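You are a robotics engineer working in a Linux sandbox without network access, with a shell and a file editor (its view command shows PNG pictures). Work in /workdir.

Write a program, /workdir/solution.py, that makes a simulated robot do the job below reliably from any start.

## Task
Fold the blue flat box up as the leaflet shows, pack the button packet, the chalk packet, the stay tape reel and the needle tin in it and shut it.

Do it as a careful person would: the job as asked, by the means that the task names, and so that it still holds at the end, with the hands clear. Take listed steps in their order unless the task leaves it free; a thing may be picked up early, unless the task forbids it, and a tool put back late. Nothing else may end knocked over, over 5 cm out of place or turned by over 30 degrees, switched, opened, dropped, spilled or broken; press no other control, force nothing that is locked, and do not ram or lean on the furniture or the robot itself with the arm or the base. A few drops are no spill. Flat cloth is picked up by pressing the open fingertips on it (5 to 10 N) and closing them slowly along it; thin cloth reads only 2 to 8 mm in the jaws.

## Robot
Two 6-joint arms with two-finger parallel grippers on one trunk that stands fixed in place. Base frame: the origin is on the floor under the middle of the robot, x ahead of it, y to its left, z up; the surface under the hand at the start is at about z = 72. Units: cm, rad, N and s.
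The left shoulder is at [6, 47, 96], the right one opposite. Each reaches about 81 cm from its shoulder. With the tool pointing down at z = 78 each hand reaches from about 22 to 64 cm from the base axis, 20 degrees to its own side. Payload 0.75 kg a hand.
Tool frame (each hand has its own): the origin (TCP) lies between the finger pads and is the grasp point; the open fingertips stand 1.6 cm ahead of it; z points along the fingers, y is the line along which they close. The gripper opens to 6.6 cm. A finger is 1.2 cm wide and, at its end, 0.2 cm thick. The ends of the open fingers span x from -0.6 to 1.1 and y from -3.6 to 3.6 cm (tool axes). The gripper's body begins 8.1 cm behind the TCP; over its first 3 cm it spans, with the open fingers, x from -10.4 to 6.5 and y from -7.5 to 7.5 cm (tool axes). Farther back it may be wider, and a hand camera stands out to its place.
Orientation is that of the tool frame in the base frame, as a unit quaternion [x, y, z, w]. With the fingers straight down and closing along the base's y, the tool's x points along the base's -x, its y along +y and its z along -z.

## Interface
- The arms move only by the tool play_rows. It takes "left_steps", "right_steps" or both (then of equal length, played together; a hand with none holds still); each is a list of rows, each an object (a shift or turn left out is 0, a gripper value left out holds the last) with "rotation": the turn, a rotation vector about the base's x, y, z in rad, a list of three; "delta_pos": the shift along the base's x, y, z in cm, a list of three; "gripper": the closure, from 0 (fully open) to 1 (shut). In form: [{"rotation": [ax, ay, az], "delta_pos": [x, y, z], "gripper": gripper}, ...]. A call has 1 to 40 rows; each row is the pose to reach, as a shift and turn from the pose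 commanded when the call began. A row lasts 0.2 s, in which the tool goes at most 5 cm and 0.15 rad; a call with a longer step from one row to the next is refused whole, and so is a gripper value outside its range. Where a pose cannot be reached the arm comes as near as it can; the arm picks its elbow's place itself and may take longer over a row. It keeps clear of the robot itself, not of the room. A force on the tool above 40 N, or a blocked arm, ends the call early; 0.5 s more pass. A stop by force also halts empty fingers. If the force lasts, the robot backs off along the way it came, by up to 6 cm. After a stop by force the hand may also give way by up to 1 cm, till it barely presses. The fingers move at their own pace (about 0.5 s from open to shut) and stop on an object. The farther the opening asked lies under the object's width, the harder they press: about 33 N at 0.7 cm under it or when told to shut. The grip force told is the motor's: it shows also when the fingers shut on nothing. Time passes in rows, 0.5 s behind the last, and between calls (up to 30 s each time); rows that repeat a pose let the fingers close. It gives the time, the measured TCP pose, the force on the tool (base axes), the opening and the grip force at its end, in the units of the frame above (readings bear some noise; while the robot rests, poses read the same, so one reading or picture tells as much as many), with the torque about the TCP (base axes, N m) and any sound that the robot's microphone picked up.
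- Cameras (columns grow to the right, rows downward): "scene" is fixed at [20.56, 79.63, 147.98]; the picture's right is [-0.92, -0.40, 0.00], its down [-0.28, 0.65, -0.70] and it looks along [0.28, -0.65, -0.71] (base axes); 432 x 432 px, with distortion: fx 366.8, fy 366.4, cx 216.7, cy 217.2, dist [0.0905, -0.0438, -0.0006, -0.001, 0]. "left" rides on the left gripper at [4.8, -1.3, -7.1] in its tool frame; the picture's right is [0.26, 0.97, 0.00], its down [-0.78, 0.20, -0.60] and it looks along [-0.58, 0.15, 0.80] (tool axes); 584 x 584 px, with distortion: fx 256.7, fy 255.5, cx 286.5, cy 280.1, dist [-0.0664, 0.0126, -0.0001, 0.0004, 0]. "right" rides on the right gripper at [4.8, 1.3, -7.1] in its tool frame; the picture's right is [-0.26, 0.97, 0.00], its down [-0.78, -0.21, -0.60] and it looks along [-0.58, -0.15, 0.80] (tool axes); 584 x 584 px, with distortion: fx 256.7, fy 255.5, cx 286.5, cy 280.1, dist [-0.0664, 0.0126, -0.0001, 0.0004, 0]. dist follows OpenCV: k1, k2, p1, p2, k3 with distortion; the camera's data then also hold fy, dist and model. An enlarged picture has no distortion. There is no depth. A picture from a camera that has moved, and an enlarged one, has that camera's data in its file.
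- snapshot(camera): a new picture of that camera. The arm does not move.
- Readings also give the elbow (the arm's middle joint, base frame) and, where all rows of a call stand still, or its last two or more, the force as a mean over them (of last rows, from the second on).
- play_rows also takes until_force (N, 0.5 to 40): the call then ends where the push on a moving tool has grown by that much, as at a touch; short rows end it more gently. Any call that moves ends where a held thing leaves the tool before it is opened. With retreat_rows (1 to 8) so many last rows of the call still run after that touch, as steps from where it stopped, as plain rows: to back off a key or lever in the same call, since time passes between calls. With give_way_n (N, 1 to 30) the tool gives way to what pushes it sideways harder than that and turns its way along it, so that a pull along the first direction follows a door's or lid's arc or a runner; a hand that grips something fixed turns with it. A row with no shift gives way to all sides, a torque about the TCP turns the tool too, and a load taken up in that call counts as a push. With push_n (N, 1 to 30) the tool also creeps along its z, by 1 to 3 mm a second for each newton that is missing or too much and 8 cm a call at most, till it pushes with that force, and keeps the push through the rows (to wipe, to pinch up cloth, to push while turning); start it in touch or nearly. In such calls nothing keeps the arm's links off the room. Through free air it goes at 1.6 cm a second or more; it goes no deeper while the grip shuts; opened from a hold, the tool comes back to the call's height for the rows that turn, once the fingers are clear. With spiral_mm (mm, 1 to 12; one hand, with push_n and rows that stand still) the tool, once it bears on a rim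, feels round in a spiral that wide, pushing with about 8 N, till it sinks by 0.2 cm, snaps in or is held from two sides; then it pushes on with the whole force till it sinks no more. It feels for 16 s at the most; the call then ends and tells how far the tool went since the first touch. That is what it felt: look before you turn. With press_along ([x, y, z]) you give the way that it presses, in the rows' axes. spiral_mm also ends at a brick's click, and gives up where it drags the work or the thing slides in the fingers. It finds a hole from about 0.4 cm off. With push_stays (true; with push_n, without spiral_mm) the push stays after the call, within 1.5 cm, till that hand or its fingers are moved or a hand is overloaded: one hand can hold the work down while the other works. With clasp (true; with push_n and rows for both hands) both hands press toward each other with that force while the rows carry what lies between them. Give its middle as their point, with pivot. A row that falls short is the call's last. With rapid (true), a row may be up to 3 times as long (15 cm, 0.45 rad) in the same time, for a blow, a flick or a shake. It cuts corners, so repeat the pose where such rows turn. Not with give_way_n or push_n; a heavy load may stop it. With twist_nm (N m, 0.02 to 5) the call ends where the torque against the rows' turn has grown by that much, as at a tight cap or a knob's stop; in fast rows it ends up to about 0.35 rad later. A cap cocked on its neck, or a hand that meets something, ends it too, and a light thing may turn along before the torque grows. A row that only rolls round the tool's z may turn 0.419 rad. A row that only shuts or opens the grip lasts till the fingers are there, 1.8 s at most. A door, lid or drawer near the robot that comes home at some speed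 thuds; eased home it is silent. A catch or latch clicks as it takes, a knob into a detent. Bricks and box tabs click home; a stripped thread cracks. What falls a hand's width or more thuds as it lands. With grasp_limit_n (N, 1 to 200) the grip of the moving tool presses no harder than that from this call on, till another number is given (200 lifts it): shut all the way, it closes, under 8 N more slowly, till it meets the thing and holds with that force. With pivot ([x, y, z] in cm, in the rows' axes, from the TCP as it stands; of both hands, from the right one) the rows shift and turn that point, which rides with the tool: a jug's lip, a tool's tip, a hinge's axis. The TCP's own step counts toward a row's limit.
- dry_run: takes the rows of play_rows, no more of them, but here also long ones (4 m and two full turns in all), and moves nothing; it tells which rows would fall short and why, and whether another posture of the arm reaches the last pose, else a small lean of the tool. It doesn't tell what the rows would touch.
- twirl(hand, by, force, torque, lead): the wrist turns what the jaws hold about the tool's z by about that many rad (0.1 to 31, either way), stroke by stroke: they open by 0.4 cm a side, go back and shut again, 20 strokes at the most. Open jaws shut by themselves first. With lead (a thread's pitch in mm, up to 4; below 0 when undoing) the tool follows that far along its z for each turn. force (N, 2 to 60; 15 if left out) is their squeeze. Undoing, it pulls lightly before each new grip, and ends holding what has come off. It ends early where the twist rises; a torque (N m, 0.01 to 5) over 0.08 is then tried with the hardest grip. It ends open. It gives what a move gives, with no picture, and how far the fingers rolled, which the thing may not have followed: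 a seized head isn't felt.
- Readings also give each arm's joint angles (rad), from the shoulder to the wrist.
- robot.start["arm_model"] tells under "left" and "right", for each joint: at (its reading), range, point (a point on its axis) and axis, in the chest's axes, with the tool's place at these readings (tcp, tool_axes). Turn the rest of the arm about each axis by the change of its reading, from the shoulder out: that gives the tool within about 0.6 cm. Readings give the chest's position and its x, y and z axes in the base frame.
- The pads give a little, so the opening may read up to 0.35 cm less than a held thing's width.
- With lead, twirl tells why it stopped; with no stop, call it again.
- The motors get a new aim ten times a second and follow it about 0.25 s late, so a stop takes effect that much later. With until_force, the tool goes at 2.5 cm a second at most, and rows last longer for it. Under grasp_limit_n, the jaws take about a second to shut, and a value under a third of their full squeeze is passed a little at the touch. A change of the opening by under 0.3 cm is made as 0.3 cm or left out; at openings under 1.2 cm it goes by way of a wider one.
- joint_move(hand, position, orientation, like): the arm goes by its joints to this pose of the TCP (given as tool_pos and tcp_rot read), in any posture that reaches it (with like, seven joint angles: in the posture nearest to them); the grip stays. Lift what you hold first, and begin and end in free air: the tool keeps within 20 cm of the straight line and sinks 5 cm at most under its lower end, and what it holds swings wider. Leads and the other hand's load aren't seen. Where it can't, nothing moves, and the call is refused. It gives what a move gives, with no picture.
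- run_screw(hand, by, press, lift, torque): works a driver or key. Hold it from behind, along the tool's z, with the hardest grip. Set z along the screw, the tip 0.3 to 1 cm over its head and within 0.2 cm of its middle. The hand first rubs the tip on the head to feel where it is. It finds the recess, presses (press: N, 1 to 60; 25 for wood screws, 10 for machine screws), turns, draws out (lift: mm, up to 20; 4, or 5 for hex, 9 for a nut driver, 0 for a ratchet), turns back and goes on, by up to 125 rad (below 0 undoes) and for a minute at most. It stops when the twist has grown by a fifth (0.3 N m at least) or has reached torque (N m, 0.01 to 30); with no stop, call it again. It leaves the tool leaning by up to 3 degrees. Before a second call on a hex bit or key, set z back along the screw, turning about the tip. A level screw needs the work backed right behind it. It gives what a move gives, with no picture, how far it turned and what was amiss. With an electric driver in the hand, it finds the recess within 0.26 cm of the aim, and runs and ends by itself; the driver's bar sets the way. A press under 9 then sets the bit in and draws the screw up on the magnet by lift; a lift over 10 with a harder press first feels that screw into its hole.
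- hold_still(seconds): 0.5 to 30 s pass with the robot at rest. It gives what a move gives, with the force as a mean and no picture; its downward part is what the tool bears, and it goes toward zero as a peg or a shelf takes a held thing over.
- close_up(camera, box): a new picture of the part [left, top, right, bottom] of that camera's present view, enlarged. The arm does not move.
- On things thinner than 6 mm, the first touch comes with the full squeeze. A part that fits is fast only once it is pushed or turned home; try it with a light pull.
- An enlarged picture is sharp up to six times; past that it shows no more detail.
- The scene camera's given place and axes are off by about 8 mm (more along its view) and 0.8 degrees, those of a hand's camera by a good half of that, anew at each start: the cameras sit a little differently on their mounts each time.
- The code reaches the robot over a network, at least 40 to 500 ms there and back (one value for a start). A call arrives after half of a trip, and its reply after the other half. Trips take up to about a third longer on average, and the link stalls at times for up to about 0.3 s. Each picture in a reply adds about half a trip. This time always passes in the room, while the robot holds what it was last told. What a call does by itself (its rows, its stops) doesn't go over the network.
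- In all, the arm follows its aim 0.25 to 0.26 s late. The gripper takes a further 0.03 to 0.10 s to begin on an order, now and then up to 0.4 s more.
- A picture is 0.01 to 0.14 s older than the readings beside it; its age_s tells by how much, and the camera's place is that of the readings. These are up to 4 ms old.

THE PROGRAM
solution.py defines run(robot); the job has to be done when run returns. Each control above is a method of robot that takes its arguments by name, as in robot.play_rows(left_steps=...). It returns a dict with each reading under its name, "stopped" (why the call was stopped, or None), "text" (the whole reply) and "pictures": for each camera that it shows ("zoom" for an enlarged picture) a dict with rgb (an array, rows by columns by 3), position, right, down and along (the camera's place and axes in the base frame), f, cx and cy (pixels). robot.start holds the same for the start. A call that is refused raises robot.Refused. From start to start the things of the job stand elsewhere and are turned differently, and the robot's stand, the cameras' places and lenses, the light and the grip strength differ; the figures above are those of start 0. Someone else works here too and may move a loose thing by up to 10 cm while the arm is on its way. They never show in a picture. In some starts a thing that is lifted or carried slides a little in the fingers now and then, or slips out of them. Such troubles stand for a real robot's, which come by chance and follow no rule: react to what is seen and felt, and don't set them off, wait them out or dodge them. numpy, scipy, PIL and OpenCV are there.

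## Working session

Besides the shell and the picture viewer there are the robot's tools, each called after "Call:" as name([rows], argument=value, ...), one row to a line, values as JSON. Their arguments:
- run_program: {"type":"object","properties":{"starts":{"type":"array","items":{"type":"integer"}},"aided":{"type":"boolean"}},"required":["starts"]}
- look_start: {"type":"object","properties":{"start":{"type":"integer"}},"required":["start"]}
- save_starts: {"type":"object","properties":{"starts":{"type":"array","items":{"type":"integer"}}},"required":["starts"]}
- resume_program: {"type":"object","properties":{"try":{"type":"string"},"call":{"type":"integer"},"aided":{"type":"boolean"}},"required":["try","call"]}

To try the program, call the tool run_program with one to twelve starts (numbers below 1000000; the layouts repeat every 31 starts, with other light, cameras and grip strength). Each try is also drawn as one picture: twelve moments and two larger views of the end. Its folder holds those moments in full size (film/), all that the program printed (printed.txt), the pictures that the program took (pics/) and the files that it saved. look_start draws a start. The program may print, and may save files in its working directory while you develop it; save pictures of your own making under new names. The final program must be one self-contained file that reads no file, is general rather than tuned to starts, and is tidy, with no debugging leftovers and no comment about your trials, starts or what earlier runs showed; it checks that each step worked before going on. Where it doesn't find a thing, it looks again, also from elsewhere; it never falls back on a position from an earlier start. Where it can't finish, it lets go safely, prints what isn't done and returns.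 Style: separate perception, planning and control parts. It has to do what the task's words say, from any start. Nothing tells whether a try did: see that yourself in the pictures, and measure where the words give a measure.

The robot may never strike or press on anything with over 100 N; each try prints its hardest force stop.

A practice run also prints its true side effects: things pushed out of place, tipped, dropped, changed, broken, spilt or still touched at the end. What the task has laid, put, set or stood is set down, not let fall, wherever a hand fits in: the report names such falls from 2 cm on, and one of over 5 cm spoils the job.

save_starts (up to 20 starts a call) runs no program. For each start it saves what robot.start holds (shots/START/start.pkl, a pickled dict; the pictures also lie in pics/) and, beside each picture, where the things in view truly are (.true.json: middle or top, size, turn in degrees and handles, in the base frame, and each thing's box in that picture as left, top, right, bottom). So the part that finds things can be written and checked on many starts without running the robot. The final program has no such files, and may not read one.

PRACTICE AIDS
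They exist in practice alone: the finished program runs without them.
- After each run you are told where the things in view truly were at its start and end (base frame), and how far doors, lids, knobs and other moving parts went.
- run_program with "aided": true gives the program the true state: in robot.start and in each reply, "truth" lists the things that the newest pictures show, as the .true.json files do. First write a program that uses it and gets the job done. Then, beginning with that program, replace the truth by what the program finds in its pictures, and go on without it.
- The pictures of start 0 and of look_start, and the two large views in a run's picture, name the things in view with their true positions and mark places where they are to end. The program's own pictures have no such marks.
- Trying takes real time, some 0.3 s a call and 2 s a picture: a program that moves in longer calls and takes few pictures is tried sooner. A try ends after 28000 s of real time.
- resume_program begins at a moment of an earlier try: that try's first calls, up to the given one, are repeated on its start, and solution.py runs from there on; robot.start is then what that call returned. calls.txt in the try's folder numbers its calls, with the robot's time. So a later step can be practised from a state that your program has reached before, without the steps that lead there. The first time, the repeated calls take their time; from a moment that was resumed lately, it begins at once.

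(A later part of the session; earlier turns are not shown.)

View /workdir/tmp/s.png

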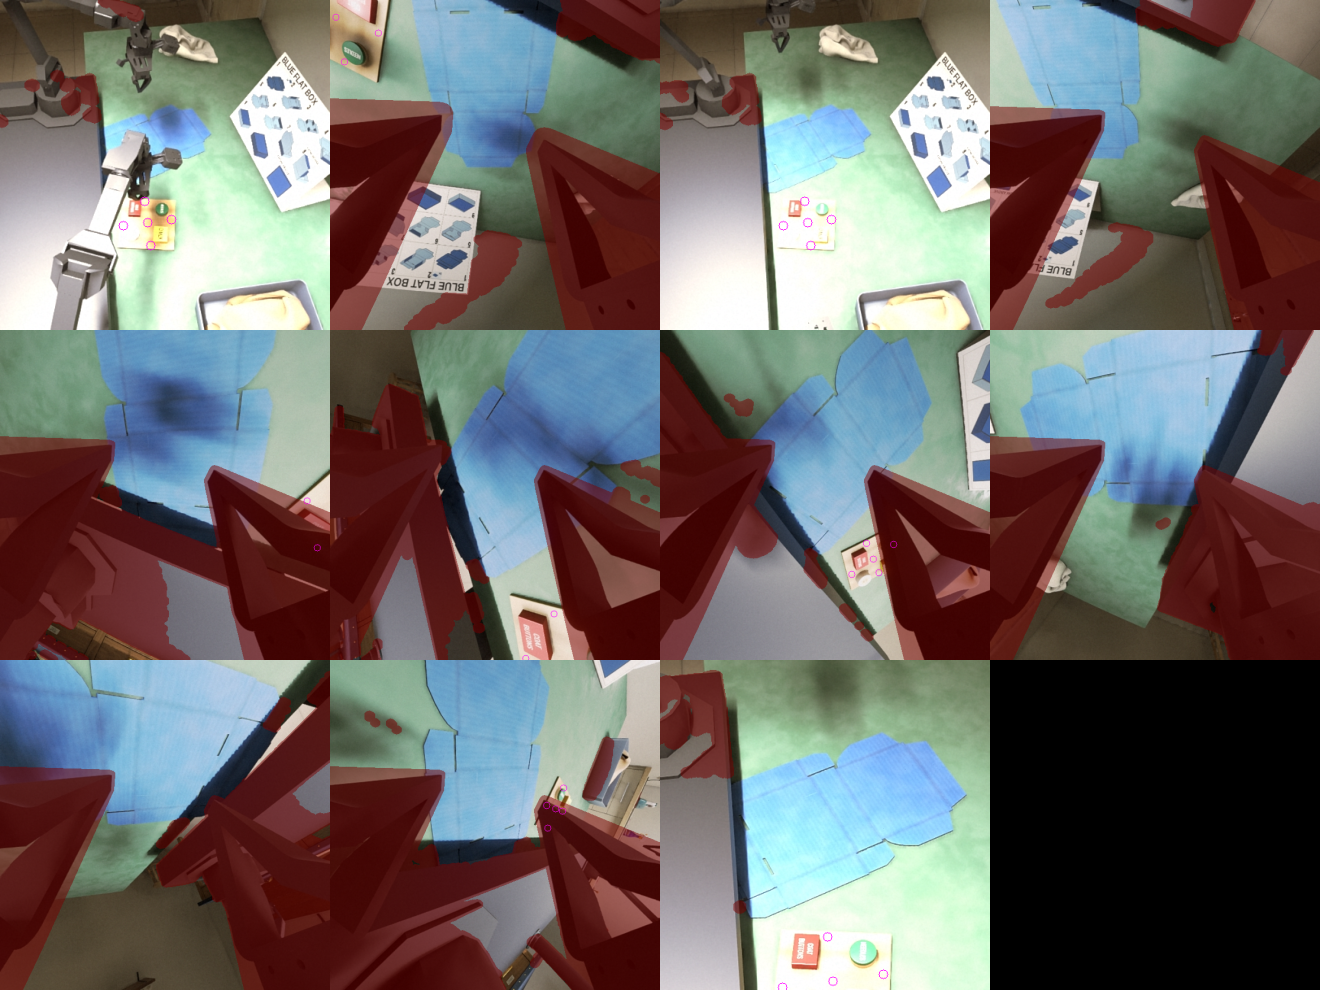

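```bash
cd /workdir; wc -l src/*.py; cat src/g_table.py
```

```text
   113 src/a_base.py
   140 src/b_carton.py
    93 src/c_robot.py
   172 src/d_vision.py
   137 src/e_tracker.py
   129 src/f_search.py
    51 src/g_table.py
    48 src/g_tt_things.py
   151 src/h_reach.py
   116 src/i_sites.py
   382 src/j_moves.py
   149 src/k_arm.py
   217 src/l_packing.py
   176 src/m_bench.py
   192 src/n_folder.py
   349 src/o_packer.py
  2615 total


# ---------------------------------------------------------------- perception: the free table

def tints(rgb):
    """Colour without brightness: green against red, and yellow against blue."""
    red, green, blue = np.log(np.moveaxis(np.float32(rgb), -1, 0) + 8)
    return np.stack([green - red, (red + green) / 2 - blue], -1)


def covered_cells(outlines):
    mask = np.zeros(GRID_X.shape, np.uint8)
    for outline in outlines:
        cv2.fillConvexPoly(mask, cv2.convexHull(np.int32((outline[:, :2] - GRID_ORIGIN) / CELL * 16)), 1, shift=4)
    return mask


def bare_table(tracker, pictures):
    """The grid cells at which some picture shows the green that the table has round the carton."""
    under = covered_cells(tracker.carton.corners().values())
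    around = cv2.dilate(under, disc(14)) > cv2.dilate(under, disc(3))
    bare = np.zeros(GRID_X.shape, bool)
    for picture in pictures:
        tint = seen_from_above(picture, tracker.camera(picture)[0], tints(picture.smooth))
        greenish = around & (tint[..., 0] > 0.12)
        if greenish.sum() > 100:
            table = np.median(tint[greenish], 0)
            along, across = tint @ unit(table), tint @ unit([-table[1], table[0]])
            bare |= (along > 0.35 * np.linalg.norm(table)) & (np.abs(across) < 0.6 * along)
    return cv2.morphologyEx(cv2.morphologyEx(np.uint8(bare), cv2.MORPH_CLOSE, disc(1)), cv2.MORPH_OPEN, disc(3))


BOARD_SIDE, BOARD_Z = 17.0, TABLE_Z + 0.8


def rectangle(length, width):
    return np.array([(1, -1, 0), (1, 1, 0), (-1, 1, 0), (-1, -1, 0)]) * [length / 2, width / 2, 0]


def find_board(tracker, pictures, bare):
    """The pose of the wooden board, a square of warm colour with bare table round it; None if there is none."""
    warm = seen = 0.0
    for picture in pictures:
        camera, tint = tracker.camera(picture)[0], tints(picture.smooth)
        wood = (tint[..., 0] < 0.0) & (tint[..., 1] > 0.2)
        warm += seen_from_above(picture, camera, np.float32(wood * (1 - picture.hidden)), BOARD_Z)
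        seen += seen_from_above(picture, camera, np.float32(1 - picture.hidden), BOARD_Z)
    enclosed = cv2.morphologyEx(bare, cv2.MORPH_CLOSE, disc(28))
    votes = warm / (seen + 0.5) * enclosed - 0.5 * bare
    score, yaw, place = shape_matches(votes, [rectangle(BOARD_SIDE, BOARD_SIDE)], np.arange(0, 90, 4.0))[0]
    return Pose([*place, BOARD_Z], turn_deg(EZ, yaw)) if score > 0.2 else None
```

```bash
cd /workdir; cat src/g_tt_things.py; cat src/m_bench.py
```

```text
# ---------------------------------------------------------------- perception: the things to be packed

class TopView:
    """A picture laid out on the level plane of the items' tops, round a point, with the run of its edges."""

    STEP = 0.12

    def __init__(self, picture, camera, middle, radius):
        span = np.arange(-radius - 4, radius + 4, self.STEP)
        self.corner, self.radius = middle + [span[0], span[0], 0], radius
        offsets = np.stack(np.meshgrid(span, span, [0.0]), -1)[:, :, 0]
        pixels = picture.project(middle + offsets + ITEM_HEIGHT * EZ, camera)
        rgb = sample(picture.smooth, pixels)
        self.tint = tints(rgb)
        self.open = cv2.erode(np.float32(sample(picture.fingers, pixels, 1.0) < 0.1), disc(2))
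        shades = np.dstack([np.log(rgb.mean(-1) + 8), 2 * self.tint])
        dx, dy = (cv2.Sobel(shades, cv2.CV_32F, *order) / 8 for order in ((1, 0), (0, 1)))
        xx, xy, yy = ((a * b).sum(-1) for a, b in ((dx, dx), (dx, dy), (dy, dy)))
        self.runs = np.array([xx - yy, 2 * xy]) * self.open / (xx + yy + 0.018 ** 2)
        self.within = np.linalg.norm(offsets, axis=-1) < radius

    def stencil(self, points, weights):
        half = int(3.5 / self.STEP)
        kernel = np.zeros((2 * half + 1, 2 * half + 1), np.float32)
        np.add.at(kernel, tuple(np.int32(points[:, 1::-1] / self.STEP + half + 0.5).T), weights / len(points))
        return kernel

    def match(self, item, yaw, coloured):
        """For each cell, how well the item's rim runs along edges there on all four sides, round the right colour."""
        points, normals = (a @ turn_deg(EZ, yaw).T for a in item.outline(120))
        doubled = np.array([normals[:, 0] ** 2 - normals[:, 1] ** 2, 2 * normals[:, 0] * normals[:, 1]])
        sides = [sum(cv2.filter2D(run, -1, self.stencil(points[side], weights[side]))
                     for run, weights in zip(self.runs, doubled)) for side in np.split(np.arange(120), 4)]
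        share = cv2.filter2D(coloured, -1, self.stencil(points - 0.35 * normals, 1.0))
        return (0.6 * np.mean(sides, 0) + 0.4 * np.min(sides, 0)) * np.clip(share / 0.7, 0, 1) * self.within

    def find(self, item):
        """The item's likeliest pose, and a score up to 1. Where it is sought closely, glare may hide its colour."""
        def best_of(yaws):
            return max((*cv2.minMaxLoc(self.match(item, yaw, coloured))[1::2], yaw) for yaw in yaws)

        coloured = (item.has_tint(self.tint) | (self.radius < 2.5)) * self.open
        score, cell, yaw = best_of([0] if item.is_round else range(0, 180, 7))
        if not item.is_round:
            score, cell, yaw = best_of(yaw + np.arange(-3.0, 4.0, 1.5))
        return Pose(self.corner + [*np.array(cell) * self.STEP, 0], turn_deg(EZ, yaw)), score


# ---------------------------------------------------------------- control: looking and getting about

PARKED = {"left": (28.0, 52.0, 104.0), "right": (28.0, -42.0, 104.0)}
SEARCH_SPOTS = [(40, 20), (40, 45), (40, 0)]


class Bench:
    """The two arms at the table, with all that is known of it."""

    def __init__(self, robot):
        self.body = body = Body(robot)
        self.first = {name: body.picture(name, data) for name, data in robot.start["pictures"].items()}
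        hands = ("left", "right")
        chest = np.array(robot.start["chest position"])
        self.tracker = Tracker({hand: Linkage(robot.start["arm_model"][hand], chest) for hand in hands},
                               {hand: body.read_pose(hand).inverse() @ self.first[hand].pose for hand in hands})
        self.arms = {hand: Arm(body, self.tracker, hand) for hand in hands}
        self.left, self.right = self.arms.values()
        self.room, self.board = Room(), None
        for hand in hands:
            self.first[hand].hide_fingers(self.tracker.mount(hand), FULL_OPENING, 20)

    @property
    def carton(self):
        return self.tracker.carton

    def swing_is_clear(self, arm, start, end):
        poses = [arm.linkage.tool(q) for q in np.linspace(start, end, 14)[1:-1]]
        p, R = stacked(poses)
        lowest = (p[:, None] + np.einsum("nij,mj->nmi", R, HAND_POINTS))[..., 2].min()
        floor = min(ceiling(self.carton), arm.linkage.tool(start).p[2], arm.linkage.tool(end).p[2]) - 1.0
        points = rim_points(self.carton)
        gap = min(tool_gap(pose, points) for pose in poses)
        return min(self.room.clearance(p, R).min(), gap) > 1 and min(p[:, 2].min(), lowest + 2) > floor

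    def travel(self, arm, joints):
        """Take the hand through free air to a posture, higher up or by a detour if need be; False if it cannot."""
        start = arm.joints
        routes = [[joints]] + [[(start + joints) / 2 - [0, rise, 0, 0, 0, 0], joints] for rise in (0.2, 0.4, 0.6)]
        clear = [route for route in routes if all(self.swing_is_clear(arm, *leg) for leg in zip([start] + route, route))]
        routes = (clear or routes[-1:])[:2] + [[self.parked(arm), joints]]
        return any(all(arm.swing(posture) for posture in route) for route in routes)

    @staticmethod
    def parked(arm):
        return arm.linkage.solve(np.array(PARKED[arm.hand]), axes_from(-EZ, EY))[0]

    def park(self, arm):
        if np.abs(arm.joints - self.parked(arm)).max() > 0.2:
            self.travel(arm, self.parked(arm))

    def leave(self, arm, back):
        """Draw the fingers back along themselves, then rise over the carton and open them."""
        drawn = arm.pose.shifted(-back * arm.pose.R[:, 2])
        arm.glide(drawn, rest=0)
        arm.glide(drawn.shifted(EZ * max(0.5, ceiling(self.carton) + 1 - drawn.p[2])), opening=FULL_OPENING,
                  rest=2, grasp_limit_n=200)

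    def let_go(self):
        """Set down whatever a hand holds, and draw both hands up and away."""
        for arm in self.arms.values():
            if arm.is_holding:
                arm.glide(Pose([*arm.pose.p[:2], TABLE_Z + 2], arm.pose.R), step=0.5, until_force=6)
            arm.grip(arm.opening + 1.5, grasp_limit_n=200)
            self.leave(arm, 3.0)

    def scene_picture(self, points=None, margin=30):
        """A picture from the fixed camera, enlarged to show just these points if any are given."""
        if points is None:
            return self.body.picture("scene", self.body.call("snapshot", camera="scene")["pictures"]["scene"])
        whole = self.first["scene"]
        pixels = whole.project(points, self.tracker.camera(whole)[0])
        size = min(np.ptp(pixels, axis=0).max() + margin, whole.size.min() - 1)
        corner = np.clip((pixels.min(0) + pixels.max(0) - size) / 2, 0, whole.size - 1 - size)
        reply = self.body.call("close_up", camera="scene", box=[int(v) for v in (*corner, *(corner + size))])
        return self.body.picture("scene", reply["pictures"]["zoom"])

    def tour(self, arm, target, count):
        """Pictures of the target out of several postures, which also show where the fingertips are."""
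        pictures = []
        for posture in calibration_postures(self.tracker, self.room, arm.hand, target, arm.joints, count):
            if self.travel(arm, posture):
                pictures.append(arm.snapshot())
        self.tracker.fit_fingertips(arm.hand, pictures)
        for picture in pictures:
            picture.hide_fingers(self.tracker.mount(arm.hand), FULL_OPENING, 6)
        return pictures

    def survey(self):
        """Find the flat blank, learn the left arm's errors on it, and map the free table round it."""
        self.park(self.right)
        self.park(self.left)
        overviews, untaught = [self.first["scene"], self.first["left"]], copy.copy(self.tracker)
        for spot in SEARCH_SPOTS:
            overviews += [self.scene_picture(), self.left.snapshot()]
            guesses = blank_guesses(self.tracker, overviews)
            self.tracker.carton = guesses[0] if guesses else Carton.on_table(*spot, 0)
            pictures = self.tour(self.left, self.carton.pose([0, 3, 0]), 7)
            self.park(self.left)
            pictures.append(self.scene_picture(rim_points(self.carton)))
            if fit_blank(self.tracker, pictures) > 0.5:
                break
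            self.tracker.adopt(untaught)
            overviews = []
        else:
            raise Trouble("the flat box was not found")
        bare = bare_table(self.tracker, overviews + pictures)
        self.room.learn(bare, self.carton)
        self.board = find_board(self.tracker, overviews + pictures, bare)
        self.note_board(ITEM_HEIGHT + 0.5)

    def note_board(self, load):
        """Map the board with a load of this height on it."""
        if self.board:
            self.room.lower(self.board(rectangle(BOARD_SIDE + 7, BOARD_SIDE + 7)), BOARD_Z - TABLE_Z + load)

    def look(self, cartons, shift, yaw, folds):
        """Find the carton anew. It should be like the first of the cartons, within these cm and degrees.

        While the pictures do not convince, more are taken and wider guesses are let in, each with a handicap.
        """
        self.park(self.right)
        priors = [(self.tracker.expecting(carton, shift, yaw, folds), 0.0) for carton in cartons]
        self.tracker.adopt(priors[0][0])
        loose = [name for name in FOLDS if self.tracker.doubt(name) > 4]
        arm, pictures, eyes = self.left, [], []
        for count in range(1, 6):
            posture = telling_view(self.tracker, self.room, arm.hand, self.first[arm.hand], arm.joints, loose, eyes)
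            if posture is not None:
                self.travel(arm, posture)
                eyes.append(arm.linkage.tool(posture)(self.tracker.mount(arm.hand).p))
                pictures.append(arm.snapshot())
            if posture is None or count == 3:
                self.park(arm)
                pictures.append(self.scene_picture(rim_points(self.carton), 90))
            if count == 3:
                priors += [(prior.expecting(prior.carton, 6, 25, dict.fromkeys(loose, 20)), 0.02) for prior, _ in priors]
            if count == 4:
                priors.append((priors[0][0].expecting(cartons[0], 6, 25, dict.fromkeys(FOLDS, 25)), 0.08))
            if count > 1:
                trials = [(follow_carton(prior, pictures), handicap) for prior, handicap in priors]
                best, _ = max(trials, key=lambda trial: rim_share(trial[0], pictures) - trial[1])
                self.tracker.adopt(best.expecting(best.carton, 0, 0, {}))
                if is_convincing(self.tracker, pictures, loose):
                    return
        if rim_share(self.tracker, pictures) < 0.4:
            raise Trouble("the box was lost from sight")

    def glance(self, arm, within=0.6):
        """Whether the carton still lies where it did, within so many cm, by a picture that also sharpens its place."""
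        pictures = [arm.snapshot()]
        hits, total = self.tracker.agreement(pictures, lenient=True)
        found = follow_carton(self.tracker.expecting(self.carton, 3, 10, {}), pictures)
        if pose_gap(found.carton.pose, self.carton.pose) < within:
            hits = max(hits, found.agreement(pictures)[0])
        if found.agreement(pictures)[0] > 1.2 * hits + 8 or hits < 0.3 * total - 10:
            return False
        self.tracker.adopt(self.tracker.expecting(self.carton, 0.1, 0.3, {}))
        self.tracker.fit(pictures, (5, 4, 3))
        return True

    def reach(self, arm, plan, witnesses=()):
        """Bring the open hand over the start of the best way that the plan gives; None if the carton has moved.

        Where this hand's camera leaves that in doubt, those of the witnesses may settle it.
        """
        index, posture, ease = easiest(plan(self.carton), arm.linkage, self.room, arm.joints)
        if ease < -0.05 or not self.travel(arm, posture):
            raise Trouble("the box lies out of reach")
        if not any(self.glance(looker) for looker in (arm, *witnesses)):
            self.look([self.carton], 5, 20, {})
            return None
        ways = plan(self.carton)
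        return ways[min(index, len(ways) - 1)]
```

```bash
cd /workdir; cat src/o_packer.py
```

```text
# ---------------------------------------------------------------- control: packing and shutting

class Packer(Folder):
    """Brings the items into the folded tray with whichever hand suits."""

    def __init__(self, robot):
        super().__init__(robot)
        self.items = wanted_items()

    def other(self, arm):
        return self.right if arm is self.left else self.left

    def relocate(self, rate):
        """Slide the tray, with whatever lies in it, to the site that is rated best; False if there is none."""
        self.tries["relocate"] += 1
        move = self.tries["relocate"] < 10 and relocation(self.carton, self.room, self.left.linkage, self.left.joints, rate)
        if move:
            self.park(self.right)
            self.perform(move)
        return bool(move)

    def calibrate(self, arm):
        """Learn the other arm's errors from pictures of the tray, whose place is known."""
        self.tries["calibrate"] += 1
        self.park(self.other(arm))
        for _ in range(2):
            pictures = self.tour(arm, self.carton.pose([0, 2, 3]), 7)
            trial = self.tracker.expecting(self.carton, 0.2, 0.5, {})
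            trial.fit(pictures, (40, 40, 30, 30, 20, 20, 14, 10, 7, 5, 3, 3))
            if rim_share(trial, pictures) > 0.55:
                return self.tracker.adopt(trial)
        raise Trouble(f"the {arm.hand} hand's camera did not make out the box")

    def support(self, point, item=None):
        """The point, at the height of what the item would stand on there."""
        height = TABLE_Z
        if (np.abs(self.carton.pose.inverse()(point)[:2]) < [9.2, 7.4]).all():
            below = [other for other in self.others(item) if np.linalg.norm((other.pose.p - point)[:2]) < 2.0]
            height = TABLE_Z + CARD + ITEM_HEIGHT * len(below)
        elif self.board and np.abs(self.board.inverse()(point)[:2]).max() < BOARD_SIDE / 2:
            height = BOARD_Z
        return np.array([*point[:2], height])

    def spot(self, item, picture, middle, radius):
        """Note where the item lies, if the picture shows it within the radius."""
        camera = self.tracker.camera(picture)[0]
        pose, score = TopView(picture, camera, self.support(middle, item), radius).find(item)
        if score > 0.4 and abs(self.support(pose.p, item)[2] - pose.p[2]) > 0.1:
            pose, score = TopView(picture, camera, self.support(pose.p, item), 3.0).find(item)
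        found = score > (0.7 if radius > 2.5 else 0.6)
        if found:
            item.pose = pose
            item.place = self.carton.pose.inverse() @ pose if is_inside(item, self.carton) else None
        return found

    def spot_below(self, item, arm, middle):
        """Whether the hand's camera shows the item at or near the spot; else it is sought all round."""
        picture = arm.snapshot()
        if self.spot(item, picture, middle, 6.0) or self.spot(item, picture, middle, 2.0):
            return True
        self.search([item], middle)
        return False

    def overviews(self, target):
        """Pictures of a spot on the table, one after another, each from another side."""
        eyes = []
        for arm in (self.right, self.left) if target[1] < 0 and self.tries["calibrate"] else (self.left, self.right):
            mount = self.tracker.mount(arm.hand)
            poses, postures = reachable_views(self.tracker, self.room, arm.hand, target, 25, (90, 72, 55), TABLE_Z + 11)
            for _ in range(min(2, len(poses))):
                cameras = np.array([pose(mount.p) for pose in poses])
                merits = 0.3 * cameras[:, 2] - 0.3 * np.abs(postures - arm.joints).sum(1)
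                index = np.argmax(merits - sum(4 * np.exp(-np.linalg.norm(cameras - eye, axis=1) / 10) for eye in eyes))
                eyes.append(cameras[index])
                self.park(self.other(arm))
                if self.travel(arm, postures[index]):
                    yield arm.snapshot()

    def search(self, items, first):
        """Look for the items about a spot, then in the tray, on the board and all round."""
        spots = [first, self.carton.pose.p] + ([self.board.p] if self.board else [])
        ring = [middle + 16 * turn_deg(EZ, bearing)[:, 0] for middle in (first, spots[-1]) for bearing in range(0, 360, 72)]
        for target, views in [(spot, 3) for spot in spots] + [(spot, 1) for spot in ring]:
            for picture in islice(self.overviews(self.support(target)), views):
                items = [item for item in items if not self.spot(item, picture, target, 15.0)]
                if not items:
                    return
        for item in items:
            item.pose = item.place = None

    def others(self, item):
        for other in self.items:
            if other.place:
                other.pose = self.carton.pose @ other.place
        return [other for other in self.items if other.pose and other is not item]

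    def next_transfer(self, todo):
        """The ease, hand, way and item of the next transfer; None if the tray has been moved instead.

        An item that reaches no free place wherever the tray stands is laid on top of another.
        """
        linkages, others = self.tracker.linkages, self.others(None)
        grips = {item: grips_for(self.carton, item, self.others(item), linkages, self.room) for item in todo}
        tops = [tuple(item.place.p + ITEM_HEIGHT * EZ) for item in others if item.place and item.place.p[2] < 1]
        for places in filter(None, (free_places(self.carton, others), tops)):
            plan = packing_plan(self.carton, grips, places, linkages, self.room)
            if not plan or (not self.tries["relocate"] and (len(plan) < len(todo) or plan[0][0] < 0.2)):
                if self.relocate(lambda sites: packing_scores(sites, linkages, places, list(grips.values()))):
                    return None
            if plan:
                return plan[0]
        raise Trouble(f"the {todo[0].name} cannot be brought to the box")

    def pack(self):
        self.search([item for item in self.items if not item.place],
                    self.board.p if self.board else np.array([42.0, -12.0, TABLE_Z]))
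        self.fetch()
        unseen = [item for item in self.others(None) if item.place]
        for picture in islice(self.overviews(self.carton.pose.p), 3):
            if not (unseen := [item for item in unseen if not self.spot(item, picture, item.pose.p, 2.0)]):
                break
        if astray := unseen + [item for item in self.items if not item.pose]:
            self.search(astray, self.carton.pose.p)
        self.fetch()

    def fetch(self):
        """Bring in the items that have been found outside the tray."""
        while todo := [item for item in self.items if item.pose and not item.place and self.tries[item.name] < 9]:
            if transfer := self.next_transfer(todo):
                _, hand, way, item = transfer
                if hand == "right" and not self.tries["calibrate"]:
                    self.calibrate(self.right)
                    self.search(todo, np.mean([item.pose.p for item in todo], 0))
                else:
                    self.transfer(item, self.arms[hand], way)

    def transfer(self, item, arm, way):
        """Bring an item along the way, unless it is found to have moved, and see where it has got to."""
        self.tries[item.name] += 1
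        self.park(self.other(arm))
        planned = item.pose
        if not self.travel(arm, way.merit(arm.linkage, self.room)[0][0, 0]) or not self.spot_below(item, arm, planned.p):
            return
        shift, spun = item.pose.p - planned.p, wrap_deg(4 * (item.pose.yaw - planned.yaw)) / 4
        if np.linalg.norm(shift) > 1.5 or abs(spun) > 15:
            return
        start = Pose(way.poses[0].p + shift, turn_deg(EZ, spun) @ way.poses[0].R)
        path = densified([start, Pose([*start.p[:2], way.poses[1].p[2]], start.R), *way.poses[2:-1]], 2.0)
        place, undisturbed = self.carton.pose.inverse() @ way.poses[-1], True
        try:
            self.pick(arm, start.shifted(-0.4 * EZ * self.tries["missed", item.name]))
            self.play(arm, path + path[-1:] * 2, holding=True)
            if undisturbed := self.glance(arm, 1.5):
                self.set_down(arm, self.carton.pose @ place)
        except Mishap:
            self.tries["missed", item.name] += arm.pose.p[2] < start.p[2] + 3
        if arm.is_holding:
            self.put_back(arm, path, start)
        released = arm.pose([TIP_X, 0, 1.0])
        arm.glide(arm.pose.shifted(EZ * max(0.5, CARRY_Z + 1 - arm.pose.p[2])), opening=arm.opening + 0.1, rest=0)
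        arm.grip(FULL_OPENING, grasp_limit_n=200)
        self.spot_below(item, arm, released)
        if not undisturbed:
            self.look([self.carton], 5, 20, {})

    def lower(self, arm, pose):
        """Come straight down to a pose, the last part gently; False if something is in the way well above it."""
        above = pose.shifted(1.7 * EZ)
        if not arm.glide(Pose([*pose.p[:2], arm.pose.p[2]], pose.R), above, step=1.0, holding=arm.is_holding):
            return False
        arm.settle(above, 0.15, 2)
        for _ in range(3):
            arm.glide(pose, step=0.35, until_force=9)
            if arm.force[2] > 5 or arm.pose.p[2] < pose.p[2] + 0.15:
                break
        return arm.pose.p[2] < pose.p[2] + 1.1

    def pick(self, arm, pose):
        """Grip an item lightly, with the fingertips just off the ground."""
        if not self.lower(arm, pose):
            raise Mishap
        if arm.force[2] > 4:
            arm.glide(arm.loaded(arm.force).shifted(0.6 * EZ))
        self.play(arm, [arm.pose] * 3, 0.0, grasp_limit_n=10)
        if not 3.2 < arm.opening < 5.6:
            arm.grip(FULL_OPENING, grasp_limit_n=200)
            raise Mishap

    def set_down(self, arm, pose):
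        if not self.lower(arm, pose.shifted(-0.1 * EZ)):
            raise Mishap
        arm.play([arm.pose] * 3, arm.opening + 1.1, grasp_limit_n=200)

    def put_back(self, arm, path, start):
        back = path[np.argmin([pose_gap(arm.pose, pose) for pose in path])::-1]
        arm.glide(*[pose for pose in back if pose.p[2] > CARRY_Z - 0.1] or back[:1], holding=True)
        self.lower(arm, start)
        arm.play([arm.pose] * 3, FULL_OPENING, grasp_limit_n=200)


class Job(Packer):
    """Shuts the lid with both hands, one in front of the box and one behind it."""

    front = behind = None

    def shutting_site(self):
        """Have the box where both hands reach it, and give each its part."""
        while True:
            self.front, self.behind = (self.arms[hand] for hand in shutting_hands(self.carton.pose.yaw))
            ease = min(easiest(plan(self.carton), arm.linkage, self.room, arm.joints)[2]
                       for plan, arm in ((tuck_ways, self.front), (hook_ways, self.behind)))
            if ease > max(0.05, 0.22 - 0.03 * self.tries["relocate"]) or not self.relocate(
                    lambda sites: packing_scores(sites, self.tracker.linkages, [], [])):
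                break
        if ease < 0:
            raise Trouble("no place was found for the box that both hands reach")

    def trace(self, keys, step):
        """Take the front hand through poses, each with its opening."""
        arm = self.front
        for pose, opening, _ in keys:
            path = densified([arm.pose, pose], step, 0.07)
            self.play(arm, path + path[-1:] * 2, [*np.linspace(arm.opening, opening, len(path) + 1)[1:], opening, opening])

    def see_lid(self, cartons, pictures):
        """See how the lid stands while a hand holds the back wall; it is like one of the cartons."""
        priors = [self.tracker.expecting(carton, 0.5, 3, {"back wall": 2.5, "lid": 7, "lid flap": 7}) for carton in cartons]
        pictures = [*pictures, self.front.snapshot(), self.behind.snapshot()]
        shares = {trial: (rim_share(trial, pictures), rim_share(trial, pictures, "lid"))
                  for trial in (follow_carton(prior, pictures) for prior in priors)}
        best = max(shares, key=lambda trial: sum(shares[trial]))
        if min(shares[best]) < 0.6:
            raise Mishap
        self.tracker.adopt(best)

    def bring_lid_over(self, hook, stance):
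        """The front hand backs the tray while the other one pushes the lid over, and then rises above the lid."""
        tuck = tuck_ways(self.carton)[list(STANCES).index(stance)]
        self.descend(self.front, tuck, *tuck_parts(self.carton, stance)["back"][0][:2])
        self.descend(self.behind, hook, hook.poses[0], HOOK_OPENING)
        path = hook.poses[1:]
        for _ in range(3):
            parts = tuck_parts(self.carton, stance)
            if not self.behind.glide(*path, step=0.7, rest=3):
                raise Mishap
            for _ in range(2):
                self.front.settle(parts["back"][0][0], 0.2, 1)
                self.behind.settle(path[-1], 0.15, 1)
            self.trace(parts["rise"][:1], 1.5)
            picture = self.front.snapshot()
            self.trace(parts["rise"][1:], 1.5)
            self.see_lid([self.carton.changed(AJAR)], [picture])
            if lid_slope(self.carton) > 138:
                return
            reached, wanted = (hook_pose(state, *hook.stance) for state in (self.carton, self.carton.changed(AJAR)))
            path = [self.behind.pose.shifted(np.clip(wanted.p - reached.p, -1.5, 1.5))]
            self.trace(parts["rise"][:1] + tuck_parts(self.carton, stance)["back"], 1.0)
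        raise Mishap

    def tuck_flap(self, stance):
        """Tuck the flap in and let go of the lid to see whether it stays; if not, bend the flap farther."""
        for deeper in (0.0, 0.35, 0.7):
            ajar, parts = self.carton, tuck_parts(self.carton, stance, deeper)
            self.trace(parts["meet"], 0.8)
            self.trace(parts["tuck"] + parts["free"], 0.4)
            self.trace(parts["meet"][:1] + parts["rise"][1:], 1.5)
            self.see_lid([ajar.changed(TUCKED), ajar], [])
            if is_tucked(self.carton):
                return
        raise Mishap

    def press_home(self, stance):
        """Hold the lid down flush for a while, so that its creases settle."""
        over, home = tuck_parts(self.carton, stance)["home"]
        self.trace([over], 1.5)
        self.trace([home], 0.4)
        self.front.wait(30)

    def close_lid(self):
        self.park(self.behind)
        tuck = self.reach(self.front, tuck_ways)
        hook = tuck and self.reach(self.behind, hook_ways, [self.front])
        if not hook:
            return
        before = self.carton.angles
        with suppress(Mishap):
            self.bring_lid_over(hook, tuck.stance)
            self.tuck_flap(tuck.stance)
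            self.press_home(tuck.stance)
        self.leave(self.front, 3.0)
        self.park(self.front)
        self.leave(self.behind, 4.0)
        spreads = {"back wall": 1.5, "lid": 5} if is_tucked(self.carton) else {"back wall": 7, "lid": 10, "lid flap": 8}
        self.look([self.carton.changed({**before, **angles}) for angles in (SPRUNG_OPEN, SHUT, {})], 1.0, 5, spreads)

    def press_lid(self):
        self.park(self.behind)
        if way := self.reach(self.front, home_ways):
            with suppress(Mishap):
                self.press_home(way.stance)
            self.leave(self.front, 3.0)
            self.look([self.carton], 1.0, 5, {"lid": 5})

    def shut(self):
        self.note_board(0.0 if all(item.place for item in self.items) else ITEM_HEIGHT)
        while not is_tucked(self.carton):
            self.tries["shut"] += 1
            if self.tries["shut"] > 5:
                raise Trouble("the lid would not stay down")
            self.shutting_site()
            if not self.tries["calibrate"]:
                self.calibrate(self.right)
            self.close_lid()
        for _ in range(3):
            if lid_slope(self.carton) < FLUSH:
                self.press_lid()
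        self.park(self.left)

    def persist(self, step):
        """Do a step of the job; after trouble let go, find the box anew and take the step up where it stands."""
        for _ in range(3):
            try:
                return step()
            except Trouble:
                self.let_go()
                self.look([self.carton], 5, 20, {name: 10 for name in FOLDS if self.carton.angles[name] > 3})
        return step()

    def undone(self):
        """What is still to be done, as far as it is known."""
        folded = is_rolled(self.carton) and self.body.clicks >= 2
        return (["folding the box up with both tabs home"] * (not folded)
                + [f"packing the {item.name}" for item in self.items if not item.place]
                + ["shutting the lid flush"] * int(lid_slope(self.carton) < FLUSH))


def run(robot):
    job = Job(robot)
    try:
        job.survey()
        for step in (job.fold, job.pack, job.shut):
            job.persist(step)
    except Trouble as trouble:
        print(f"Stopped, because {trouble}.")
        job.let_go()
    undone = job.undone()
    print(f"Not done: {', '.join(undone)}." if undone else "The box is folded, packed and shut.")
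```

```bash
cd /workdir; cat src/n_folder.py; cat src/k_arm.py
```

```text
# ---------------------------------------------------------------- control: folding

class Mishap(Exception):
    """A handling broke off; it may be tried again after a new look."""


class Folder(Bench):
    """Folds the blank up with the left hand, move by move, looking after each at what it has done."""

    MOST_TRIES = {"pry": 14, "pinch": 8, "roll": 6, "squeeze": 7, "press": 7, "drag": 8}
    # For each stage of a pry: the forces down and inward on the carton, and the share of the squeeze.
    PRY_LOADS = [(25, 6, 0.9), (27, 6, 1.0), (27, 6, 1.0), (25, 4, 0.9), (21, 2, 0.7), (17, 0, 0.6)]
    PRY_SQUEEZES = (14, 12, 17)

    def __init__(self, robot):
        super().__init__(robot)
        self.tries = Counter()

    @property
    def locked(self):
        """The double wall's two tabs click as they go home."""
        return self.tries["press", "wall top"] >= (1 if self.body.clicks >= 2 else 5)

    def fold(self):
        while move := next_move(self.carton, self.tries, self.locked, self.room, self.left.linkage, self.left.joints):
            self.perform(move)

    def perform(self, move):
        arm = self.left
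        if self.tries[move.key] >= (25 if move.goal else self.MOST_TRIES[move.skill]):
            raise Trouble(f"the {move.name} would not go where it should")
        way = self.reach(arm, move.plan)
        if way is None:
            return
        self.tries[move.key] += 1
        before = self.carton
        try:
            getattr(self, move.skill)(arm, way)
        except Mishap:
            arm.unload()
            arm.grip(arm.opening + 2.0, grasp_limit_n=200)
            self.leave(arm, 4.0)
        after = before.changed(move.outcome, move.goal)
        spreads = {name: 3.0 for name in FOLDS if before.angles[name] > 3}
        spreads.update({name: 8 + 0.3 * abs(angle - before.angles[name]) for name, angle in move.outcome.items()})
        if move.outcome is LOCKED:
            spreads.update({name: 12.0 for name in lineage("inner wall")})
        halfway = before.changed(SPRUNG) if move.outcome is LOCKED else between(before, after, 0.5)
        self.look([after, halfway, before], 1.5, 8, spreads)

    @staticmethod
    def play(arm, poses, openings=None, **options):
        if not arm.play(poses, openings, **options):
            raise Mishap

    def descend(self, arm, way, pose, opening):
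        """From over the way's start to this pose just short of the carton."""
        if not arm.glide(way.hover, pose, opening=opening, grasp_limit_n=200):
            raise Mishap
        arm.settle(pose, 0.15, 2)

    def pry(self, arm, way):
        axis, holding = way.crease.R[:, 1], 25 * EZ + 6 * way.crease.R[:, 0]

        def lean(degrees, closing=0.0):
            over = Pose.about(arm.fingertip(-way.flip), -axis * np.radians(degrees))
            pose = over @ arm.loaded(0.6 * (arm.force - holding))
            return pose.shifted(-way.flip * pose.R[:, 1] * closing / 2)

        opening = way.openings[0] + 0.5
        above = pry_pose(way.crease, way.inset, way.leans[0] + 1.3, opening, way.flip, 0.4)
        self.descend(arm, way, above, opening)
        self.play(arm, [above.shifted(-0.65 * EZ)] * 2)
        arm.press(holding, 3.5)
        flat = way.states[0].angles[way.name] < 8
        for _ in range(5 * flat):
            if arm.torque @ axis > 0.25:
                break
            self.play(arm, [lean(0.9)])
        squeeze = self.PRY_SQUEEZES[(self.tries["pry", way.name] - 1) % len(self.PRY_SQUEEZES)]
        self.play(arm, [arm.pose], opening - 1.8, grasp_limit_n=9)
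        for _ in range(7 * flat):
            if arm.torque @ axis < 0.12:
                break
            self.play(arm, [lean(-0.55)])
        seat = arm.opening - way.openings[0]
        for stage, (down, inward, share) in enumerate(self.PRY_LOADS):
            holding, width = down * EZ + inward * way.crease.R[:, 0], way.openings[stage + 1] + seat
            step = lean(way.leans[stage + 1] - way.leans[stage], way.openings[stage] - way.openings[stage + 1])
            self.play(arm, [step], width - 1.6, grasp_limit_n=share * squeeze)
            if arm.opening < width - 1.0:
                break
        else:
            arm.wait(4)
        arm.play([arm.loaded(arm.force).shifted(0.3 * EZ)] * 2)
        clear = arm.pose.shifted(0.5 * EZ + 0.5 * way.flip * arm.pose.R[:, 1])
        arm.play([clear] * 2, min(FULL_OPENING, arm.opening + 1.4), grasp_limit_n=200)
        self.leave(arm, 5.0)

    def take(self, arm, way):
        """Slip the fingers round the panel's rim and shut them."""
        entry, first = way.poses[0], way.poses[1].shifted(0.1 * EZ)
        self.descend(arm, way, entry.shifted(-(way.hold.depth + 0.8) * entry.R[:, 2]), way.opening)
        if not arm.glide(entry, step=1.0):
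            raise Mishap
        self.play(arm, [entry] * 2 + densified([entry, first], 0.6) + [first], 0.0)
        if arm.opening < 0.08 + way.hold.thickness / 2:
            raise Mishap

    def lead(self, arm, way):
        """Lead the pinched panel along the way's legs, keeping the carton pressed to the table where they ask."""
        lift = 0.1
        for leg in way.legs:
            lift = lift if leg.lift is None else leg.lift
            count = len(leg.states) - 1
            for indices in np.array_split(np.arange(1, count + 1), max(1, round(count / leg.stage))):
                poses = [way.hold.pose(leg.states[index], way.flip).shifted(lift * EZ) for index in indices]
                self.play(arm, poses + poses[-1:], holding=True)
                if arm.opening < 0.08:
                    raise Mishap
                if leg.bear is not None:
                    lift += np.clip((arm.force[2] - leg.bear) / 30, -0.3, 0.4)
            if leg.press:
                arm.press(leg.press * EZ, 3.5)
            if leg.pause:
                arm.wait(leg.pause)
                if arm.force[2] > 10:
                    arm.unload()

    def pinch(self, arm, way):
        self.take(arm, way)
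        self.lead(arm, way)
        arm.play([arm.pose] * 3, 2.2 + way.hold.thickness)
        self.leave(arm, way.hold.depth + 1.5)

    def drag(self, arm, way):
        self.descend(arm, way, way.poses[0].shifted(0.4 * EZ), 5.0)
        self.play(arm, [way.poses[0].shifted(-0.1 * EZ)] * 2)
        arm.press(14 * EZ, 4)
        for pose in way.poses[2::2] + way.poses[-1:] * 3:
            aim = Pose([*pose.p[:2], arm.pose.p[2] + np.clip((arm.force[2] - 14) / 30, -0.3, 0.3)], pose.R)
            if not arm.glide(aim, step=1.0):
                raise Mishap
        arm.unload()
        self.leave(arm, 2.0)

    def roll(self, arm, way):
        self.body.clicks = self.tries["press", "wall top"] = self.tries["squeeze", "inner wall"] = 0
        self.take(arm, way)
        self.lead(arm, way)
        lift = 0.0
        for last, (finger, *key) in zip(way.keys, way.keys[1:]):
            (_, height), elevation, opening = key
            count = int(max(abs(elevation - last[2]) / 6, abs(opening - last[3]) / 0.4, 2)) + 1
            rows = list(zip(*(np.linspace(a, b, count + 1)[1:] for a, b in zip(last[1:], key))))
            rows += rows[-1:] * 2
            poses = [fork_pose(way.crease, way.flip, finger, *row).shifted(lift * EZ) for row in rows]
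            self.play(arm, poses, [row[-1] for row in rows])
            changing_fingers = height > 4 and elevation > 60 and opening < 4
            lift = np.clip(lift + (arm.force[2] - 14) / 40, -0.25, 0.5) if changing_fingers else 0.0
        self.clamp(arm, way)

    def squeeze(self, arm, way):
        self.descend(arm, way, way.poses[0].shifted(5.2 * EZ), 5.0)
        if not arm.glide(way.poses[0], step=1.0):
            raise Mishap
        self.clamp(arm, way)

    def clamp(self, arm, way):
        """Squeeze the foot of the double wall and rock the hand: the tabs slide over the floor and into their slots."""
        def rocked(degrees):
            return fork_pose(way.crease, way.flip, 1, (CARD / 2, 1.1), 90 + degrees, 1.2)

        self.play(arm, [rocked(0)] * 3, 0.0)
        if arm.opening < 0.5:
            raise Mishap
        for rock in (9, -4, 11, -4):
            if arm.opening > 0.95:
                self.play(arm, [Pose.about(way.crease.p, way.crease.R[:, 1] * np.radians(rock)) @ rocked(0)] * 3)
        self.play(arm, [rocked(4)] * 3 + [rocked(-2)] + [rocked(-8)] * 3)
        arm.play([rocked(-8)] * 3 + [rocked(-3).shifted(EZ)], 2.8)
        self.leave(arm, 5.5)

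    def press(self, arm, way):
        self.descend(arm, way, way.poses[0].shifted(0.1 * EZ), 1.5)
        self.play(arm, [way.poses[0].shifted(-0.6 * EZ)] * 2)
        for force in (12, 24):
            arm.press(force * EZ, 4.0)
        arm.unload()
        self.leave(arm, 2.0)


# ---------------------------------------------------------------- control: the arms

class Body:
    """The link to the robot, with its latest readings."""

    def __init__(self, robot):
        self.robot, self.readings, self.clicks = robot, dict(robot.start), 0

    def call(self, control, **arguments):
        try:
            reply = getattr(self.robot, control)(**arguments)
        except self.robot.Refused as refusal:
            raise Trouble(f"{control} was refused: {refusal}") from None
        self.readings.update(reply)
        self.clicks += sum(line.count("click") for line in reply["text"].splitlines() if line.startswith("heard"))
        return reply

    def joints(self, hand):
        return np.array(self.readings[hand + "_joint angles"])[JOINTS]

    def read_pose(self, hand):
        return Pose(self.readings[hand + "_tool_pos"],
                    Rotation.from_quat(self.readings[hand + "_tcp_rot"]).as_matrix())

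    def picture(self, camera, data):
        return Picture(camera, data, None if camera == "scene" else self.joints(camera))


class Arm:
    """One arm, driven in true poses: the tracker's joint offsets are taken out of every command."""

    def __init__(self, body, tracker, hand):
        self.body, self.tracker, self.hand = body, tracker, hand
        self.linkage = tracker.linkages[hand]

    @property
    def joints(self):
        return self.body.joints(self.hand) + self.tracker.offsets(self.hand)

    @property
    def pose(self):
        as_read = self.linkage.tool(self.body.joints(self.hand))
        return self.linkage.tool(self.joints) @ as_read.inverse() @ self.body.read_pose(self.hand)

    @property
    def opening(self):
        return self.body.readings[self.hand + "_grip_width"]

    @property
    def is_holding(self):
        return self.opening > 1.2 and self.body.readings[self.hand + "_grip_force"] > 3

    @property
    def force(self):
        return np.array(self.body.readings[self.hand + "_wrist_force"])

    @property
    def torque(self):
        return np.array(self.body.readings[self.hand + "_wrist_torque"])

    def fingertip(self, side):
        return self.pose([TIP_X, side * self.opening / 2, TIP_Z])

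    def play(self, poses, openings=None, holding=False, **options):
        """Pass through the poses, one to a row; False if stopped by a force or, when holding, by a lost grip."""
        joints, _ = self.linkage.track(np.array([pose.p for pose in poses]), np.array([pose.R for pose in poses]),
                                       self.joints)
        anchor = last = self.body.read_pose(self.hand)
        aims = []
        for q, opening in zip(joints, np.broadcast_to(np.nan if openings is None else openings, len(poses))):
            aim = self.linkage.tool(q - self.tracker.offsets(self.hand))
            aims += [(pose, opening) for pose in densified([last, aim], ROW_SHIFT, ROW_TURN)]
            last = aim
        releases = 0 if holding else 3
        while aims:
            rows = []
            for aim, opening in aims[:40]:
                rows.append({"delta_pos": (aim.p - anchor.p).tolist(),
                             "rotation": rotvec_of(aim.R @ anchor.R.T).tolist()})
                if np.isfinite(opening):
                    rows[-1]["gripper"] = float(np.clip(1 - opening / FULL_OPENING, 0, 1))
            stopped = self.body.call("play_rows", **{self.hand + "_steps": rows}, **options)["stopped"]
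            if not stopped:
                anchor, aims = aim, aims[40:]
            elif releases and "left the tool" in stopped:
                anchor, releases = self.body.read_pose(self.hand), releases - 1
                aims = aims[np.argmin([pose_gap(anchor, pose) for pose, _ in aims[:40]]):]
            else:
                return False
        return True

    def glide(self, *poses, step=2.0, opening=None, rest=1, **options):
        """Go straight from pose to pose, at most step cm to a row."""
        path = densified([self.pose, *poses], step)
        return self.play(path + path[-1:] * rest, opening, **options)

    def settle(self, pose, within=0.12, tries=4):
        """Take out what the soft joints leave of a move."""
        for _ in range(tries):
            if pose_gap(self.pose, pose) < within:
                break
            self.glide(pose)

    def loaded(self, force):
        """The pose to command so that the tool, held where it is, pushes with this much more force."""
        tool, points, axes = self.linkage.chain(self.joints)
        torques = np.cross(axes, tool.p - points) @ np.asarray(force) / 100
        return self.linkage.tool(self.joints + torques / JOINT_STIFFNESS) @ tool.inverse() @ self.pose

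    def press(self, force, within=2.5):
        """Bear down on what the tool touches till it pushes back with this force; False if it does not."""
        for _ in range(6):
            missing = force - self.force
            if np.linalg.norm(missing) < within:
                return True
            self.play([self.loaded(-0.8 * missing) if self.force[2] > 7 else self.pose.shifted(-0.25 * EZ)] * 2)
        return False

    def unload(self):
        self.play([self.loaded(self.force)] * 2)

    def wait(self, seconds):
        self.body.call("hold_still", seconds=seconds)

    def grip(self, opening, **options):
        return self.play([self.pose], opening, **options)

    def swing(self, joints):
        """Go through free air to a posture; False if the robot finds no way there."""
        as_read = joints - self.tracker.offsets(self.hand)
        pose = self.linkage.tool(as_read)
        try:
            reply = self.body.call("joint_move", hand=self.hand, position=pose.p.tolist(),
                                   orientation=Rotation.from_matrix(pose.R).as_quat().tolist(),
                                   like=np.insert(as_read, 2, 0.0).tolist())
        except Trouble:
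            return False
        if reply["stopped"]:
            raise Trouble("the arm met something on its way")
        return True

    def snapshot(self):
        picture = self.body.picture(self.hand, self.body.call("snapshot", camera=self.hand)["pictures"][self.hand])
        picture.hide_fingers(self.tracker.mount(self.hand), self.opening, 6)
        if self.is_holding:
            picture.hide_load(self.tracker.mount(self.hand))
        return picture
```

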